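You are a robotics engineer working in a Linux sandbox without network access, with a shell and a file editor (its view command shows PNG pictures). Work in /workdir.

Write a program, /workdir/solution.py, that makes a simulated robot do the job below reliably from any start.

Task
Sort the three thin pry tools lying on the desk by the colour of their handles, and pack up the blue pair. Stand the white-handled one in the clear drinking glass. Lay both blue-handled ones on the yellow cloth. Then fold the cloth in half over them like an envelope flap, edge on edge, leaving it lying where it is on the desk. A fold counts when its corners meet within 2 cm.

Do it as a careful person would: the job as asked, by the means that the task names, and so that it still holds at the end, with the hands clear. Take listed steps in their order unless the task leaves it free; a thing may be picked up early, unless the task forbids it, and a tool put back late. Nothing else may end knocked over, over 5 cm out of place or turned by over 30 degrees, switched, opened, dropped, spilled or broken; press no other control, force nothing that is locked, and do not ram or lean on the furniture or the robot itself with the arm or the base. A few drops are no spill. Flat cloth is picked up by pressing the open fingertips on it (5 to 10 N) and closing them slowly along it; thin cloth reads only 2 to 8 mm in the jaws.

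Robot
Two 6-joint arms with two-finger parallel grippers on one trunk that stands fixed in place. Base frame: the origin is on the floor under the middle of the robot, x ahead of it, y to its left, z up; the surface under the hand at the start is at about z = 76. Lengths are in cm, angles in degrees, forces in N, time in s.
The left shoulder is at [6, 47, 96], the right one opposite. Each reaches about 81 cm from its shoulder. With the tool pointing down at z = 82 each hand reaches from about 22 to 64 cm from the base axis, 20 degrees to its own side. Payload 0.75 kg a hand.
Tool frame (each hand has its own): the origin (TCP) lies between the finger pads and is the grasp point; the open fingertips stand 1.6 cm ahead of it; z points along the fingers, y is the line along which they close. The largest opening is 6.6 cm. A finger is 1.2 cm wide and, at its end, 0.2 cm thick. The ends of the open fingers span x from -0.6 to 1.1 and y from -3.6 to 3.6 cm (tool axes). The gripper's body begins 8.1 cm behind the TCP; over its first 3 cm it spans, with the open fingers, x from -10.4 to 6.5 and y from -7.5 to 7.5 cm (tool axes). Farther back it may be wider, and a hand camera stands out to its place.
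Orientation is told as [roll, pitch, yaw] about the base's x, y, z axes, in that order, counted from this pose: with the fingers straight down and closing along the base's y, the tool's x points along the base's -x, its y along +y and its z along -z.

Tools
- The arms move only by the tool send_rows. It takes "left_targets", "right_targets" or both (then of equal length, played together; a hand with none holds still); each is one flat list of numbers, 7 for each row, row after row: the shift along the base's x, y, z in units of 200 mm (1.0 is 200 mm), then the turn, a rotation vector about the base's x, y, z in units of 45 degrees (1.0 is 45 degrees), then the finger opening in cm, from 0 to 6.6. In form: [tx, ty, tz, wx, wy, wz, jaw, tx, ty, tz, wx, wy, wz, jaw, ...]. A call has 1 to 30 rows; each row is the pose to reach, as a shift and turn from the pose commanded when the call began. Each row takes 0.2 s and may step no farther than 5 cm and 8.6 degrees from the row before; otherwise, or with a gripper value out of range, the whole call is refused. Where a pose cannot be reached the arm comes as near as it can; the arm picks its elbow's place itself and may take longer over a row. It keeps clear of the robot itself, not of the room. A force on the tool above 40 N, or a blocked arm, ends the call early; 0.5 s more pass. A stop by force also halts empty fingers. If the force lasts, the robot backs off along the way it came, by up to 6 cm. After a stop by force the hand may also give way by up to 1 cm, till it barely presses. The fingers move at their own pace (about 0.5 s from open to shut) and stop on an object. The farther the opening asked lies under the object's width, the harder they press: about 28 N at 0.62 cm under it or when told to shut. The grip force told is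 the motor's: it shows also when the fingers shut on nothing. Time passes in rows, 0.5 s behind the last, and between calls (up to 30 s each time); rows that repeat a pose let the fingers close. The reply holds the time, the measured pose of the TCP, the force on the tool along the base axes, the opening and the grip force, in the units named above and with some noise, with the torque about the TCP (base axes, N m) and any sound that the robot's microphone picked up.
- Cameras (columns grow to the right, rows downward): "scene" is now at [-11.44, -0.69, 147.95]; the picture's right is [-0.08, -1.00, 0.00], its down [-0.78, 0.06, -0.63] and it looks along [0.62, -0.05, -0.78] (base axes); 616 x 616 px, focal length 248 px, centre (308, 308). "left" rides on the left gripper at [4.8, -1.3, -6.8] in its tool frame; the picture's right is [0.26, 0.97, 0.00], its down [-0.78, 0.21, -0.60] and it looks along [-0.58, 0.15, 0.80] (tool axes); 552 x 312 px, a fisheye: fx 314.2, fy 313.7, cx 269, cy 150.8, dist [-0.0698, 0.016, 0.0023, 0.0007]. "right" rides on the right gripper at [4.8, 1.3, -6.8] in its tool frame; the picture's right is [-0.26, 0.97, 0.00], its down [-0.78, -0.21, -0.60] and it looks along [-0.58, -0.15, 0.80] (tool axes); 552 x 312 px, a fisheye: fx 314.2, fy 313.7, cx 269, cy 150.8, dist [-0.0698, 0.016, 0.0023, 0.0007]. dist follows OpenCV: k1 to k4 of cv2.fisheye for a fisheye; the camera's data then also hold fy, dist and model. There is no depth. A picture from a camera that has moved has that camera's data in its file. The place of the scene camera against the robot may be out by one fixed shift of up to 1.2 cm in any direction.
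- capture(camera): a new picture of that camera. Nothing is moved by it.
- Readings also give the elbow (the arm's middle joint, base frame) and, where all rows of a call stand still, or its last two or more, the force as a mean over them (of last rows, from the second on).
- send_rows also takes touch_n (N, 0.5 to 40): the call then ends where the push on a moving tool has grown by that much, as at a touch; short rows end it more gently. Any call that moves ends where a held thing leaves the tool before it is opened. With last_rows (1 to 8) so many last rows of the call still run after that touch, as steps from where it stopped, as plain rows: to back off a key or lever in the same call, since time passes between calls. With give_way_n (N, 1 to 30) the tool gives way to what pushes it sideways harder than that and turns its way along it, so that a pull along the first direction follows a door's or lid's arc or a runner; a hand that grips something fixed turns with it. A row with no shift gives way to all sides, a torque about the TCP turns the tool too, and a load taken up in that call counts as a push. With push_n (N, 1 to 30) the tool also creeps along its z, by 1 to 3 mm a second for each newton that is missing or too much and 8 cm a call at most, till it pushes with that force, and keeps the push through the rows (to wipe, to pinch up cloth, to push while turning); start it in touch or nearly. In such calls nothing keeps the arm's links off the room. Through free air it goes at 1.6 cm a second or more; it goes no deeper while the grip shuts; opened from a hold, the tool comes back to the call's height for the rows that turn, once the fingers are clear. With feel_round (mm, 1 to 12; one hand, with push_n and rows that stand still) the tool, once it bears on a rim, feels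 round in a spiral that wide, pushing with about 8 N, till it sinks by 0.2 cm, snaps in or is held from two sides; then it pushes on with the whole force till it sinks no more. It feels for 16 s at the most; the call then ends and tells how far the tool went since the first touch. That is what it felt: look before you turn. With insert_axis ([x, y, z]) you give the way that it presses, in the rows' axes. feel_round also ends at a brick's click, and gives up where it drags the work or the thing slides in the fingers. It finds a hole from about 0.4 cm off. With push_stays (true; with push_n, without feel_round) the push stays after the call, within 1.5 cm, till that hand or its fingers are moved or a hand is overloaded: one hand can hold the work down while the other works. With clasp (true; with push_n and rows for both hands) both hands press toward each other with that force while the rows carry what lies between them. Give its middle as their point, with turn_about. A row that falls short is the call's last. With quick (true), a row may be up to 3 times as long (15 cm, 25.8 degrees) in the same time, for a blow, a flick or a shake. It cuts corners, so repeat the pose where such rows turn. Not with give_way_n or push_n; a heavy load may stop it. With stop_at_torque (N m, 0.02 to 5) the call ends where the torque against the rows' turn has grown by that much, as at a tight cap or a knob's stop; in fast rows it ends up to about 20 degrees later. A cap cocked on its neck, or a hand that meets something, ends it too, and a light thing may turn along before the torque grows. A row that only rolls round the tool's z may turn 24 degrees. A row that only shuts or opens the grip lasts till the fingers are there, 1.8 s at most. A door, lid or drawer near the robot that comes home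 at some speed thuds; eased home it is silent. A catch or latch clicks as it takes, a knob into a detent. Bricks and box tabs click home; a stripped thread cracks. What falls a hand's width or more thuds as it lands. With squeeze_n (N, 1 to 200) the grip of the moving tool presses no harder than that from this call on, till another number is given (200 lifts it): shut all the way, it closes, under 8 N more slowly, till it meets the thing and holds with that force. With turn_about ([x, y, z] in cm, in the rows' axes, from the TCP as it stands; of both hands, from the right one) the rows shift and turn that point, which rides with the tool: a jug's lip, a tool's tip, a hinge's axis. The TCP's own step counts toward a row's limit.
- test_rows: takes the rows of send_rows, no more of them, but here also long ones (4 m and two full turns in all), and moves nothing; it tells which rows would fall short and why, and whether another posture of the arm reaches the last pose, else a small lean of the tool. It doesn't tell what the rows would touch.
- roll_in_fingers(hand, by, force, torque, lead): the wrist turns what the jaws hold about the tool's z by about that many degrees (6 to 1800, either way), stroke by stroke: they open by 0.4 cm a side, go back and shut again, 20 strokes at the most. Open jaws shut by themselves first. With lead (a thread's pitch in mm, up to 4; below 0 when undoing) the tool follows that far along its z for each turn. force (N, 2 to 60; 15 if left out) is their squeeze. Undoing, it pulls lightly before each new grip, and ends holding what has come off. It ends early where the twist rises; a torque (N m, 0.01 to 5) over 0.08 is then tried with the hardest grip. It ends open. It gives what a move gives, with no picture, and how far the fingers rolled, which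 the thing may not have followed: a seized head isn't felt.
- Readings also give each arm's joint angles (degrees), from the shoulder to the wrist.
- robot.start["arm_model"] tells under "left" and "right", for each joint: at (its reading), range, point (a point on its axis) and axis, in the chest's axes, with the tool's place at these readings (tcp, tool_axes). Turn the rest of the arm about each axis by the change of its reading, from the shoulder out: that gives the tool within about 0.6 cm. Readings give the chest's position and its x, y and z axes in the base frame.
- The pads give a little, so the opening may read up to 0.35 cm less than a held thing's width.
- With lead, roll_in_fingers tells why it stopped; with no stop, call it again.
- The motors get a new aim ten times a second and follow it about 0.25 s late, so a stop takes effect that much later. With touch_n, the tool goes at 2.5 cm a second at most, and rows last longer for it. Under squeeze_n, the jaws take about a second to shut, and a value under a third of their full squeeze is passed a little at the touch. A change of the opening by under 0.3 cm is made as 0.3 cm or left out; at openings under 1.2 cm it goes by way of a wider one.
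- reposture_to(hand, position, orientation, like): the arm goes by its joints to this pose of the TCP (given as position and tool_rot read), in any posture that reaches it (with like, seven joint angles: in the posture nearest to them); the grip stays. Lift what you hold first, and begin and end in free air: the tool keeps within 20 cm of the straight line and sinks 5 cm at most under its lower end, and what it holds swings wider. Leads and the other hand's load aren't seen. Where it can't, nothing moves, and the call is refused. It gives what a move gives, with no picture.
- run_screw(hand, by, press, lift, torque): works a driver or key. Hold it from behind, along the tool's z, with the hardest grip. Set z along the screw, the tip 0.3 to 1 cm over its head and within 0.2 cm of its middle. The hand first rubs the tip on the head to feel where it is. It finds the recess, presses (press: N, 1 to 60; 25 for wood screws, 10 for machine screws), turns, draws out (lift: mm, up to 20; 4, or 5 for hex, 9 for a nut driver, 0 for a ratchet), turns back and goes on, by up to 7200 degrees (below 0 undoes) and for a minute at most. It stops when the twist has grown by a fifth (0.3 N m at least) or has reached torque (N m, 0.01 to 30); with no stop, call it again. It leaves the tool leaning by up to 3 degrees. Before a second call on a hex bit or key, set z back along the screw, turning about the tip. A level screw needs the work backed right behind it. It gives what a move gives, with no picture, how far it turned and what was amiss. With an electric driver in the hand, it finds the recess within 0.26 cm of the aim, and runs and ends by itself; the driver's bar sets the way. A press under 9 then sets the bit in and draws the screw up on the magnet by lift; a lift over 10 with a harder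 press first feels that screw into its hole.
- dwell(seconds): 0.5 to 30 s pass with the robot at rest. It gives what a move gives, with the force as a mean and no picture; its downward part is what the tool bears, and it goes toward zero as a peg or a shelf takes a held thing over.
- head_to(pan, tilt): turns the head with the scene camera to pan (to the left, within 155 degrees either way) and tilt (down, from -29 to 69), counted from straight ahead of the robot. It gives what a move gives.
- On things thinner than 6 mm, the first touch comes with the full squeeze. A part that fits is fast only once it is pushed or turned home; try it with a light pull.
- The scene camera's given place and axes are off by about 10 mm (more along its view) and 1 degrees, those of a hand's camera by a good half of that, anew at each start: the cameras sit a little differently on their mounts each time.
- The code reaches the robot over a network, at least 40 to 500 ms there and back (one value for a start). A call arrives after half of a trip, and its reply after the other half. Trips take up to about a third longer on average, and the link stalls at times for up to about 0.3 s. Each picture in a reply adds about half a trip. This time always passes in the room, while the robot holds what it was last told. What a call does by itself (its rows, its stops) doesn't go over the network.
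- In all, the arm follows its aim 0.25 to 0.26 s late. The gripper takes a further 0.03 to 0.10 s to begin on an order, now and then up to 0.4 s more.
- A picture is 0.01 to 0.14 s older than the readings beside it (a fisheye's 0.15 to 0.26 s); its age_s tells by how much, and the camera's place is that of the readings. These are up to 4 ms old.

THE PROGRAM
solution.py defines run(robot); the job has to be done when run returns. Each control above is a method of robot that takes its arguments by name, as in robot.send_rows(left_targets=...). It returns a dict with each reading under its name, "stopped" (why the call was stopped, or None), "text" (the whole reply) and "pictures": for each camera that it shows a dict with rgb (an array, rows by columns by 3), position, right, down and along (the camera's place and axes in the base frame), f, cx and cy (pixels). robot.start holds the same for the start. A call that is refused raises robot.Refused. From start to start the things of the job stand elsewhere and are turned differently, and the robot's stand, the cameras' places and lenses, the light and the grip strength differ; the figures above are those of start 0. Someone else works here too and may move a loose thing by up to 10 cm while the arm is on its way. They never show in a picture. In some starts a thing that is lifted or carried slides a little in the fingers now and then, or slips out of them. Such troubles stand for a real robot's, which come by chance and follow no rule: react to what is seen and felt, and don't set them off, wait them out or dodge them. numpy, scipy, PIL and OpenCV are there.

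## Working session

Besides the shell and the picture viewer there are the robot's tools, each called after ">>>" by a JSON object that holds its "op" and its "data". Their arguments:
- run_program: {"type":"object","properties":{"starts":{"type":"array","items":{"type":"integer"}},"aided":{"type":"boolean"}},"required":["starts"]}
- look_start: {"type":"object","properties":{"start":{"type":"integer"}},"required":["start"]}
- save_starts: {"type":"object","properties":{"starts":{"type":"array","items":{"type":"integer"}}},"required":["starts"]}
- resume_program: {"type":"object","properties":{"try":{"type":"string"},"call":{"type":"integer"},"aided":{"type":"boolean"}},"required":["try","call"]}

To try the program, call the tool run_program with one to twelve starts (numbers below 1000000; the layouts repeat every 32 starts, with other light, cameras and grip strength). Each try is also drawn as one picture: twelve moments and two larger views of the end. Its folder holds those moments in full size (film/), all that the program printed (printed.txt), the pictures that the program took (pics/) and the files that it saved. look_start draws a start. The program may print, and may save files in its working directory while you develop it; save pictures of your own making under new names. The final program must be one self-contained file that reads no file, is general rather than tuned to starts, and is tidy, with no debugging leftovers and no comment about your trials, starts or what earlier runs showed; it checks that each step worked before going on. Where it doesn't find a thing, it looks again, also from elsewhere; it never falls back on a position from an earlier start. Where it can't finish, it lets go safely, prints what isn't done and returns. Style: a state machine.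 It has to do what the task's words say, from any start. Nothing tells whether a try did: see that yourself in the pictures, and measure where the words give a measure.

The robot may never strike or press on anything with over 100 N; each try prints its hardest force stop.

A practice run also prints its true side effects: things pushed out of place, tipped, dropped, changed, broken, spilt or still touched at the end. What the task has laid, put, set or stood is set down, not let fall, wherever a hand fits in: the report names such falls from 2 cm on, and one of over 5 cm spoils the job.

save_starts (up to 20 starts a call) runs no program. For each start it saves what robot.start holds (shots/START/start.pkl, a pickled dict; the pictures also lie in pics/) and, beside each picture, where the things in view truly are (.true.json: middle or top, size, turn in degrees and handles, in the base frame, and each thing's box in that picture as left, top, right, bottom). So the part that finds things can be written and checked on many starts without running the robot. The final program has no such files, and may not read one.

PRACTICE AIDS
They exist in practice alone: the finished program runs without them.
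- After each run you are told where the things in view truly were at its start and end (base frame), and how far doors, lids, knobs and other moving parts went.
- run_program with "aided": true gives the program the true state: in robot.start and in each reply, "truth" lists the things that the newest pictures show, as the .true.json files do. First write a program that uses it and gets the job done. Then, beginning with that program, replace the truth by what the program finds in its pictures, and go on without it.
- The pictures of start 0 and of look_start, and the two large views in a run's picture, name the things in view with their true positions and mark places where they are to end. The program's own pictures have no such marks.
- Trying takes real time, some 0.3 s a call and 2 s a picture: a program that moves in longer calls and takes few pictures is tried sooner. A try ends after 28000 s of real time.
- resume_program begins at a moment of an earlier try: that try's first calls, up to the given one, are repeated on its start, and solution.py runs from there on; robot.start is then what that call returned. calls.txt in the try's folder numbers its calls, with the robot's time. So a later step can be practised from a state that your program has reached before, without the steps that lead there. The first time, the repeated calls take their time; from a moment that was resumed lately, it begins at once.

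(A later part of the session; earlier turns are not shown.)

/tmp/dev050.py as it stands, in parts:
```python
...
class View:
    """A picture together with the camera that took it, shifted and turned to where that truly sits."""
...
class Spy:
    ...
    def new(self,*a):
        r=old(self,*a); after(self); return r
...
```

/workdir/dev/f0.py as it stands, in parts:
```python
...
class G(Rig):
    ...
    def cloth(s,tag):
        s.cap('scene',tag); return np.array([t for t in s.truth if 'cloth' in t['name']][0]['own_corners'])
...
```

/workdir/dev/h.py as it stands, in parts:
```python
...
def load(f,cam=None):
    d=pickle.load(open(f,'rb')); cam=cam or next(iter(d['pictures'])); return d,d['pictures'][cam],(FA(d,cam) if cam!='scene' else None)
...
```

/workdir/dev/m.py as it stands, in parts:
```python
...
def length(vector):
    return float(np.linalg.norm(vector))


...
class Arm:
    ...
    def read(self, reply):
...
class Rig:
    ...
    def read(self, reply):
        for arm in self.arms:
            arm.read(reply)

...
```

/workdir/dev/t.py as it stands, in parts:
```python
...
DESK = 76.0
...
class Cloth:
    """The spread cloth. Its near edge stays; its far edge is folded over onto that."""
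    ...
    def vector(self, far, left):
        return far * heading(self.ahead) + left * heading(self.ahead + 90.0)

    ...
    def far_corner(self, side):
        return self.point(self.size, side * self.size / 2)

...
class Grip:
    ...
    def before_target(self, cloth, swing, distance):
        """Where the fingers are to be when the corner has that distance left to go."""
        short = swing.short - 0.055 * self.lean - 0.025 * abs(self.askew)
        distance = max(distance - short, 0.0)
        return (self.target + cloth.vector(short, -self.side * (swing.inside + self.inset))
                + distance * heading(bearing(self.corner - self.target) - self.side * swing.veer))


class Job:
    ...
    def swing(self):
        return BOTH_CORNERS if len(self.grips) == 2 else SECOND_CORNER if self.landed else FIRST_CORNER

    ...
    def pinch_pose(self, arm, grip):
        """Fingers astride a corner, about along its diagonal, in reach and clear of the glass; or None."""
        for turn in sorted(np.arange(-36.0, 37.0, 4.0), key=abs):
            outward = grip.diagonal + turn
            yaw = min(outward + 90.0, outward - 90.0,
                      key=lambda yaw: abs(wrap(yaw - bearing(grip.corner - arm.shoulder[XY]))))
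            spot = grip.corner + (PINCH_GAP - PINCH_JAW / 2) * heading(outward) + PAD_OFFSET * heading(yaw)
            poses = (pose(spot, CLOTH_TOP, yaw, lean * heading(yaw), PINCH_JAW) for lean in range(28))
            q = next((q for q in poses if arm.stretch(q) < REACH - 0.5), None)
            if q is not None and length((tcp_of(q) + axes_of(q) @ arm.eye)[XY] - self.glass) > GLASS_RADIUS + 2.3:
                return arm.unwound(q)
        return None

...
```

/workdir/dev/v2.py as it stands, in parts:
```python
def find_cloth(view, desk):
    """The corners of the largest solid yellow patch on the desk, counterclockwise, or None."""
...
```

View /workdir/runs/075_start2009/film.png

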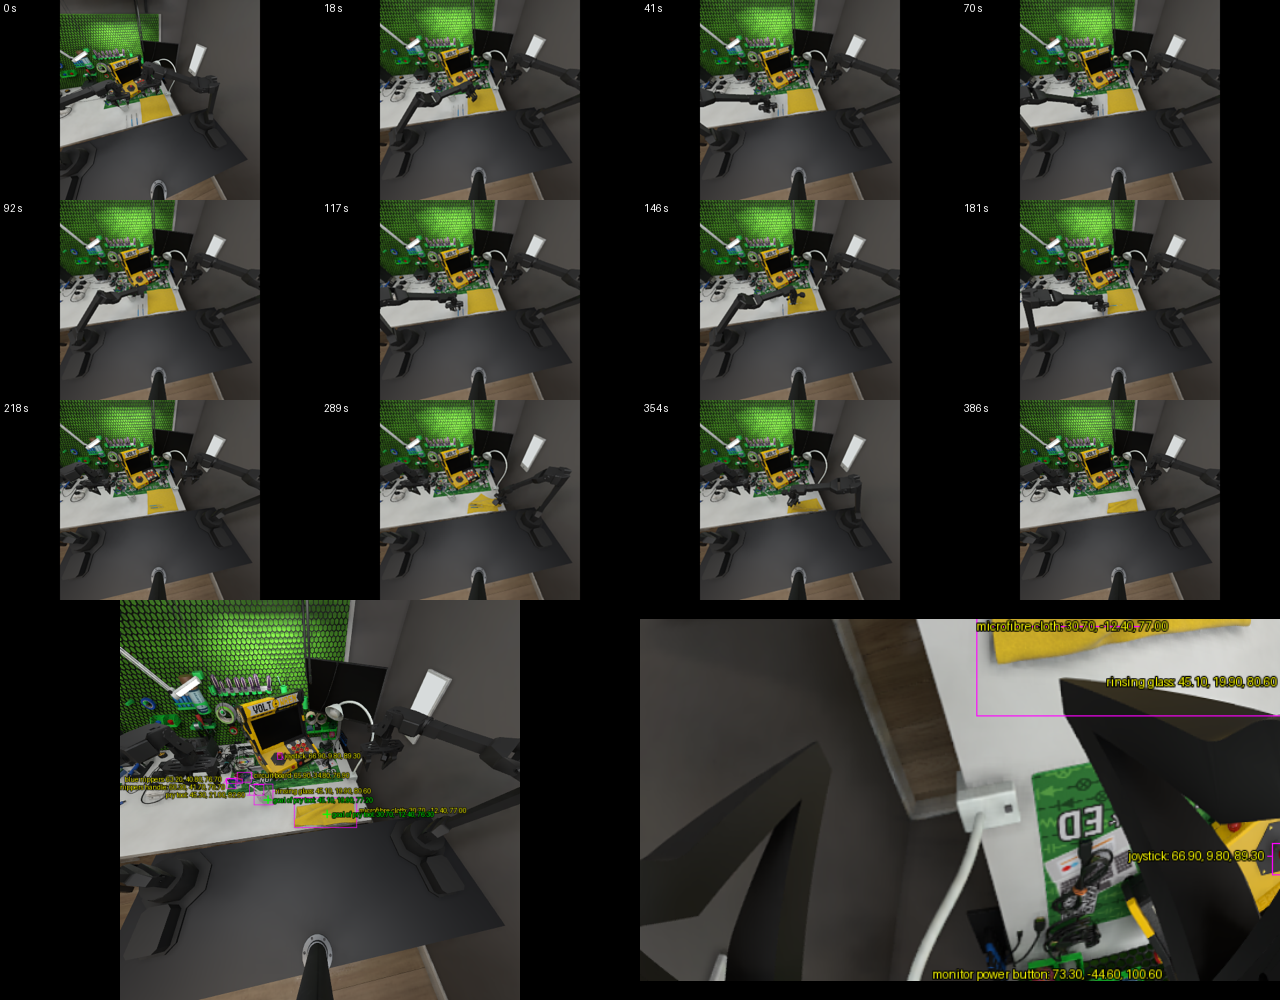

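```bash
cd /workdir; cat runs/075_start2009/printed.txt; ls runs/075_start2009 runs/075_start2009/pics | grep -v json | head -80; grep -n capture runs/075_start2009/calls.txt | tail -30
```

```text
Not done: fold the cloth
runs/075_start2009:
calls.txt
film
film.png
pics
printed.txt
solution.py

runs/075_start2009/pics:
000_left.png
000_right.png
000_scene.png
003_scene.png
005_scene.png
008_right.png
015_left.png
019_left.png
022_left.png
026_left.png
029_left.png
033_left.png
040_left.png
046_left.png
075_left.png
106_left.png
109_left.png
113_left.png
119_left.png
126_left.png
152_left.png
164_left.png
167_left.png
171_left.png
177_left.png
183_left.png
207_left.png
225_left.png
229_scene.png
232_right.png
239_right.png
254_right.png
277_right.png
286_right.png
295_right.png
308_scene.png
311_right.png
321_right.png
333_right.png
356_right.png
366_right.png
377_right.png
390_scene.png
391_scene.png
63:63 76.0 s capture
89:89 105.0 s capture
92:92 108.2 s capture
95:95 110.5 s capture
101:101 115.8 s capture
107:107 119.9 s capture
129:129 146.4 s capture
140:140 156.5 s capture
143:143 161.2 s capture
146:146 163.6 s capture
152:152 168.9 s capture
157:157 172.2 s capture
179:179 198.5 s capture
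196:196 213.0 s capture
199:199 218.5 s capture
202:202 222.3 s capture
209:209 228.8 s capture
223:223 239.2 s capture
244:244 273.6 s capture
252:252 279.2 s capture
261:261 285.7 s capture
273:273 302.1 s capture
276:276 306.0 s capture
286:286 315.5 s capture
297:297 323.6 s capture
319:319 353.5 s capture
328:328 359.9 s capture
339:339 368.0 s capture
351:351 383.6 s capture
352:352 383.9 s capture
```

```bash
cd /workdir; python3 - <<'E'
from PIL import Image
import numpy as np
d='runs/075_start2009/pics/'
def sc(n): return Image.open(d+n).convert('RGB').crop((240,260,420,390)).resize((552,399),Image.LANCZOS)
ims=[sc('229_scene.png'),sc('308_scene.png'),sc('391_scene.png')]
hs=[Image.open(d+f'{n}_right.png').convert('RGB') for n in (311,321,333,356,366,377)]
W=Image.new('RGB',(552*3,399+624))
for i,m in enumerate(ims): W.paste(m,(552*i,0))
for i,m in enumerate(hs): W.paste(m,(552*(i%3),399+312*(i//3)))
W.save('dev/a.png')
E
ls runs | grep -E "start(25|57|89|121|153|185|217|249|281|313|345|377|409|441|473|505|537|569|601|633|665|697|729|761|793|825|857|889|921|953)$"
```

```text
022_start25
045_start25
048_start505
050_start601
050_start633
050_start665
```

View /workdir/dev/a.png

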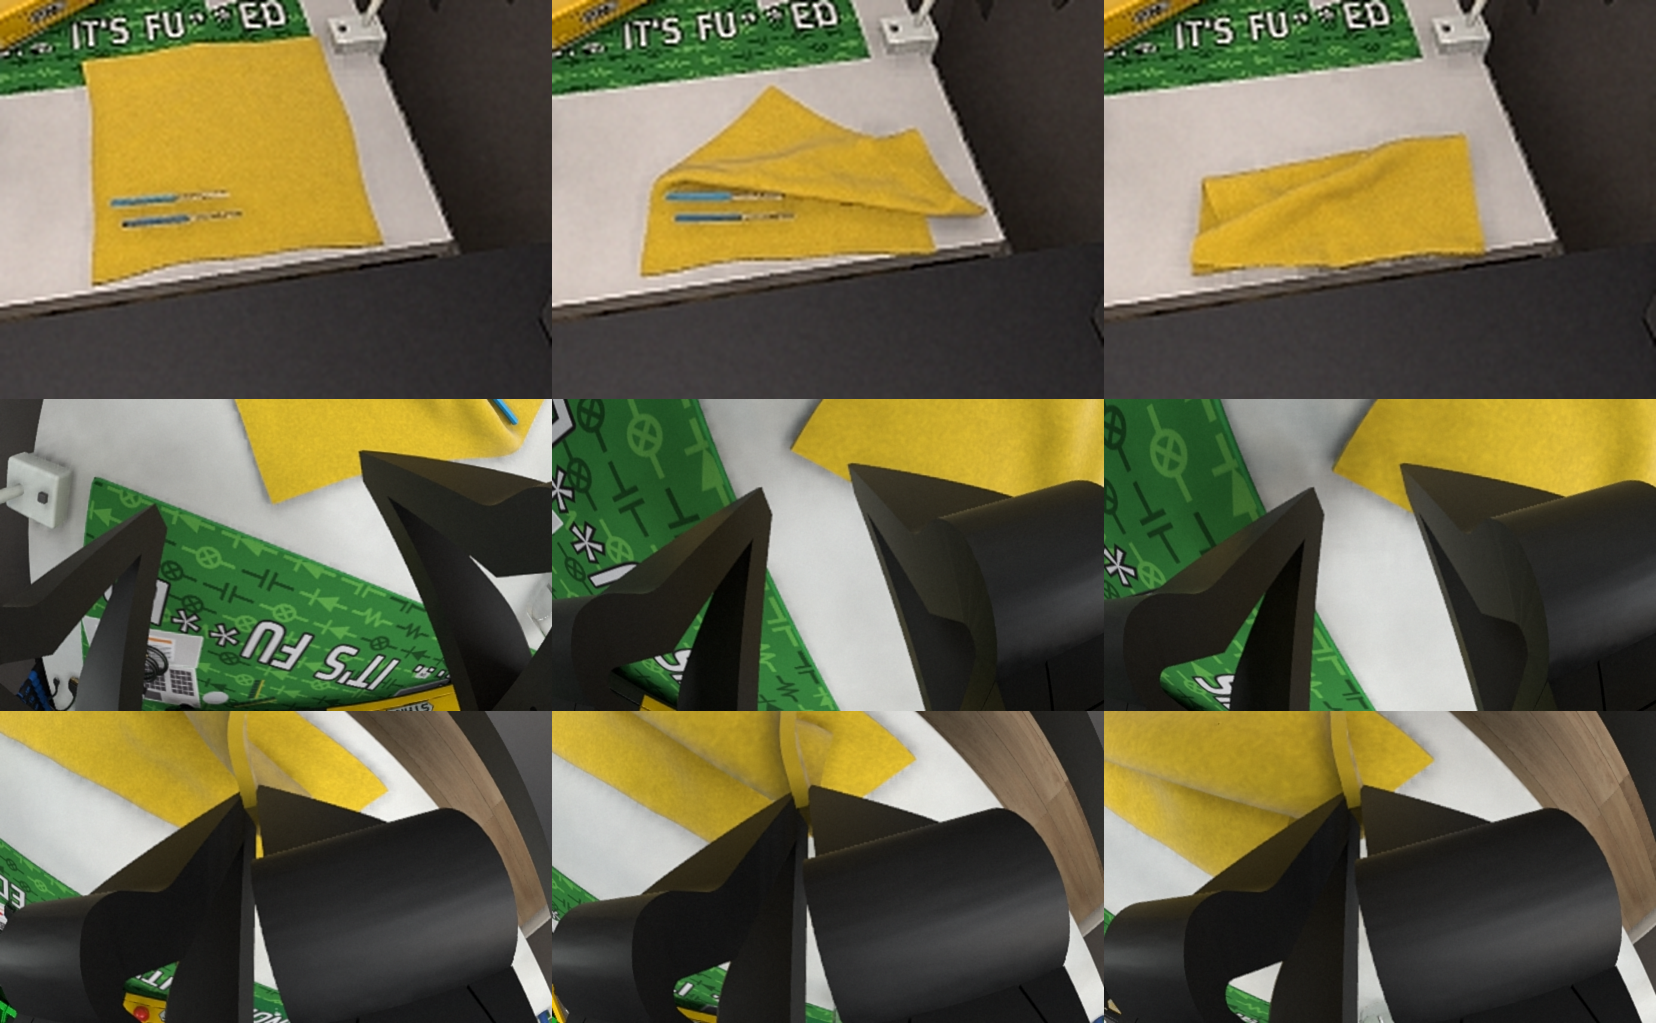

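```bash
cd /workdir; for r in 045_start25 050_start601 050_start633 050_start665; do echo $r; grep -a "yaw" runs/$r/press.txt | tail -2; cat runs/$r/log.txt | tail -3; done; cat > dev/q4.py <<'E'
exec(open('/workdir/dev/ds.py').read().split("if __name__")[0])
exec(open('dev/t.py').read())
import re
# the scene picture of 2009 before the fold, as the program saw it (without the camera's correction)
import json
from PIL import Image
for n in ('005','229'):
    p=json.load(open(f'runs/075_start2009/pics/{n}_scene.json')); print(list(p)[:12]) if n=='005' else 0
    p['rgb']=np.array(Image.open(f'runs/075_start2009/pics/{n}_scene.png').convert('RGB'))
    c=Cloth(find_cloth(View(p),DESK)); print(c.size,c.far_corner(1),length(c.far_corner(1)-[6,47]))
L=[]
for f in sorted(glob.glob('runs/0[4-7]*/cap_*_checkfold_scene.pkl')):
    st=int(f.split('start')[1].split('/')[0]); run=int(f[5:8])
    d=pickle.load(open(f,'rb')); T=[t for t in d.get('truth') or [] if 'cloth' in t['name']]
    if not T or st%32 in (11,18) or run<49: continue
    c=np.array(T[0]['own_corners']); L.append((run,st,st%32,*(c[3]-c[0]),*(c[2]-c[1])))
L=np.array(L); print(L)
E
python3 dev/q4.py
```

```text
045_start25
left [56.5  2.2 76.4] yaw -46 lean 27
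right [ 55.9 -26.9  76.4] yaw 44 lean 0
al 0.5 0.8 pick_white: the white tool is not where it was
g0.21/0/0.0 g0.65/0/0.0 arch [0.9 0.9] held [ 1.  -1.1  3. ] [1.8 1.2 2.1] tip [1.  1.2] [ 0.7 -1. ] LAID [0.1 0.  0.8] [-0.4  0.5  1. ] 0.8 1.2 drag [0.9 0.1] [1.  0.1] Done.
fmax 7.6
050_start601
left [56.1  2.3 76.4] yaw -45 lean 27
right [ 56.  -26.6  76.4] yaw 45 lean 0
5 
al 0.8 1.3 g0.26/0/0.0 g0.58/0/0.0 arch [1.  1.3] held [ 0.2 -0.8  2.2] [2.2 1.3 2.2] tip [0.7 1.2] [ 0.5 -0.8] LAID [-1.  -0.7  0.7] [-0.7 -0.2  0.6] 1.4 0.9 drag [1. 0.] [1.3 0.1] Done.
fmax 8.0
050_start633
left [56.3  2.2 76.4] yaw -46 lean 27
right [ 55.9 -27.   76.4] yaw 44 lean 0
2 
al 0.7 1.1 g0.24/0/0.0 g0.78/0/0.0 arch [0.9 0.8] held [ 1.1 -1.   2.6] [2.3 1.3 2.3] tip [0.9 1.5] [ 0.7 -0.9] LAID [-0.1 -0.   0.8] [0.3 0.4 0.9] 0.8 1.0 drag [0.8 0. ] [0.8 0.1] Done.
fmax 7.4
050_start665
left [56.5  2.2 76.4] yaw -46 lean 27
right [ 55.8 -26.6  76.4] yaw 44 lean 0
0 
al 1.1 1.4 g0.24/0/0.0 g0.53/0/0.0 arch [1.3 1.1] held [ 0.9 -1.   2.5] [2.5 1.1 2.3] tip [0.9 1.4] [ 0.8 -1. ] LAID [-0.3 -0.   0.8] [0.3 0.3 0.8] 0.9 0.9 drag [1.2 0.4] [1.2 0.6] Done.
fmax 7.6
['position', 'right', 'down', 'along', 'f', 'cx', 'cy', 'age_s']
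34.277819650661705 [59.34  5.55] 67.55413780515148
34.277819650661705 [59.34  5.55] 67.55413780515148
[[ 49.  301.   13.   -0.4   0.    0.5  -0.4   0.5   0.8]
 [ 49.  502.   22.   -1.3  -0.1   0.1  -0.6  -0.1   0.7]
 [ 49.  503.   23.    0.   -0.2   0.9   0.2   0.3   0.9]
 [ 49.  507.   27.   -0.1  -0.3   0.8  -0.6   0.6   1.2]
 [ 49.  509.   29.    0.8  -1.    1.    1.7  -0.8   0.7]
 [ 49.  510.   30.    0.7   0.4   0.7  -0.4   0.    0.8]
 [ 49.  512.    0.    0.1  -0.8   1.2   0.1  -1.    0.6]
 [ 49.  513.    1.    0.2  -0.3   0.8   0.1   0.3   0.7]
 [ 49.  514.    2.    1.3  -0.1   0.8   0.2   0.2   0.8]
 [ 49.  515.    3.    0.2   0.    0.7   0.2   0.4   0.7]
 [ 49.  516.    4.    0.8   0.2   0.6  -1.    0.3   0.7]
 [ 49.  517.    5.    0.6   0.1   0.9   0.1   0.6   0.8]
 [ 50.  597.   21.    0.9   0.4   1.6  -0.5   1.1   1. ]
 [ 50.  600.   24.    0.2  -1.    0.8   0.8   0.    0.8]
 [ 50.  601.   25.   -1.   -0.7   0.7  -0.7  -0.2   0.6]
 [ 50.  602.   26.   -0.4  -0.2   0.6   0.    0.1   0.8]
 [ 50.  603.   27.    0.3  -0.5   1.2   0.2   0.4   1. ]
 [ 50.  604.   28.    0.   -0.1   0.9   0.2   0.3   0.8]
 [ 50.  605.   29.    0.   -0.5   0.8   0.8  -0.2   0.7]
 [ 50.  629.   21.    0.4   0.6   0.7  -1.5   1.1   0.4]
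 [ 50.  633.   25.   -0.1   0.    0.8   0.3   0.4   0.9]
 [ 50.  661.   21.    0.5   0.5   0.7  -0.4   1.2   1.3]
 [ 50.  665.   25.   -0.3   0.    0.8   0.3   0.3   0.8]
 [ 50.  693.   21.    0.    0.1   0.8  -0.7   0.4   0.5]
 [ 52.  597.   21.    0.1   0.5   1.5  -0.6   1.4   0.9]
 [ 52.  629.   21.    0.2  -0.6   0.8   0.4   0.4   0.9]
 [ 52.  661.   21.   -0.1   0.6   0.7  -0.8   1.    0.9]
 [ 52.  725.   21.   -0.1  -0.3   1.5   0.2   0.5   0.9]
 [ 52.  757.   21.    0.1   0.3   1.3  -0.8   0.8   0.8]
 [ 52.  789.   21.    0.    0.5   0.7  -0.1   0.8   1. ]
 [ 65.  900.    4.    1.3   2.    0.3  10.8   3.9   0.3]
 [ 65.  902.    6.   -0.3  -0.5   0.7   0.2   0.1   1.2]
 [ 65.  903.    7.    8.5  -1.1   1.   -1.4   0.    2.1]
 [ 65.  904.    8.   -0.6   3.7   0.2  10.1   5.2   0.4]]
```

```bash
cd /workdir; for r in runs/052_start{597,629,661,725,757,789} runs/050_start{600,602,603,604}; do tail -2 $r/log.txt | head -1 | sed 's/.*\(g[0-9.]*\/[-0-9]*\/[0-9.]* g\)/\1/'; done; cat dev/lg.sh
```

```text
g0.54/24/0.0 g0.57/0/0.0 arch [0.4 0.9] held [ 0.3 -1.   2.6] [2.  1.1 2.2] tip [0.5 0.2] [ 0.5 -0.7] LAID [0.1 0.5 1.5] [-0.6  1.4  0.9] 1.6 1.8 drag [ 0.1 -0.2] [ 1.1 -0.1] Done.
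g0.64/24/0.0 g0.55/0/0.0 arch [0.6 0.9] held [ 1.  -0.8  2.1] [2.  1.4 2. ] tip [0.9 0.7] [ 0.6 -0.8] LAID [ 0.2 -0.6  0.8] [0.4 0.4 0.9] 1.0 1.1 drag [0.4 0.1] [0.9 0.1] Done.
g0.53/24/0.0 g0.28/0/0.0 arch [0.4 1.1] held [ 0.9 -0.8  2.9] [1.9 1.7 2.2] tip [0.9 0.7] [ 0.5 -0.6] LAID [-0.1  0.6  0.7] [-0.8  1.   0.9] 0.9 1.6 drag [ 0.  -0.4] [ 1.3 -0.3] Done.
g0.53/24/0.0 g0.55/0/0.0 arch [0.5 1.1] held [ 0.7 -1.   2.5] [2.2 0.8 2.2] tip [0.6 0.2] [ 0.6 -0.9] LAID [-0.1 -0.3  1.5] [0.2 0.5 0.9] 1.5 1.0 drag [ 0.3 -0.1] [1.1 0. ] Done.
g0.33/24/0.0 g0.51/0/0.0 arch [0.4 1.3] held [ 2.2 -0.8  2.8] [1.5 1.7 2. ] tip [0.7 0.3] [ 0.4 -0.6] LAID [0.1 0.3 1.3] [-0.8  0.8  0.8] 1.3 1.4 drag [-1.5 -0.9] [ 2.3 -0.5] Done.
g0.22/24/0.0 g0.5/0/0.0 arch [0.4 1.2] held [ 0.8 -0.3  2.8] [2.1 1.2 2.1] tip [0.9 0.8] [ 0.6 -0.7] LAID [-0.   0.5  0.7] [-0.1  0.8  1. ] 0.9 1.3 drag [-0.2 -0.4] [ 1.5 -0.2] Done.
g0.46/0/0.0 g0.58/0/0.0 arch [1.1 0.9] held [ 0.9 -1.5  2.2] [2.4 1.4 2.4] tip [ 0.2 -0. ] [ 0.8 -1.5] LAID [ 0.2 -1.   0.8] [0.8 0.  0.8] 1.3 1.1 drag [1.1 0.1] [0.9 0.2] Done.
g0.35/0/0.0 g0.3/0/0.0 arch [1.2 0.8] held [ 1.5 -1.1  3.2] [2.1 1.  2.3] tip [0.5 0.6] [ 0.5 -0.8] LAID [-0.4 -0.2  0.6] [-0.   0.1  0.8] 0.7 0.8 drag [1.  0.1] [0.8 0.2] Done.
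g0.24/0/0.0 g0.55/0/0.0 arch [1.2 0.7] held [ 1.  -1.5  2.5] [2.2 1.3 2. ] tip [0.4 0.4] [ 1.  -0.7] LAID [ 0.3 -0.5  1.2] [0.2 0.4 1. ] 1.3 1.1 drag [1.  0.6] [0.7 0.7] Done.
g0.57/0/0.0 g0.62/0/0.0 arch [0.6 1.1] held [ 1.2 -1.3  2.8] [2.3 1.  2.3] tip [ 0.3 -0.1] [ 0.2 -0.4] LAID [ 0.  -0.1  0.9] [0.2 0.3 0.8] 0.9 0.9 drag [ 0.5 -0.1] [1.1 0. ] Done.
#!/bin/bash
for d in /workdir/runs/$1_*; do echo "$(basename $d | cut -c10-): $(cat $d/log.txt | uniq -c | sed "s#^ *1 ##" | cut -c1-600 | sed 's/ (the readings are.*//; s/; the commanded pose.*//; s/, approached as far.*//; s/the force on the tool passed its limit//' | tr '\n' ' ' | tr -s ' ' | sed 's/\[ /[/g; s/ \]/]/g')"; done | sort -k2 -n
```

```bash
cd /workdir; python3 - <<'E'
s=open('dev/t.py').read()
old='''        distance = max(distance - short, 0.0)
        return (self.target + cloth.vector(short, -self.side * (swing.inside + self.inset))
'''
new='''        inside = swing.inside + self.inset + 0.022 * abs(self.askew)
        distance = max(distance - short, 0.0)
        return (self.target + cloth.vector(short, -self.side * inside)
'''
assert old in s; s=s.replace(old,new)
old="for lean in range(28))"
assert old in s; s=s.replace(old,"for lean in range(36))")
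open('dev/t.py','w').write(s)
E
bash dev/final.sh; cp solution.py dev/solution_076.py
```

```text
unused ['_', '__init__']
undefined ['trouble']
1309 lines
```

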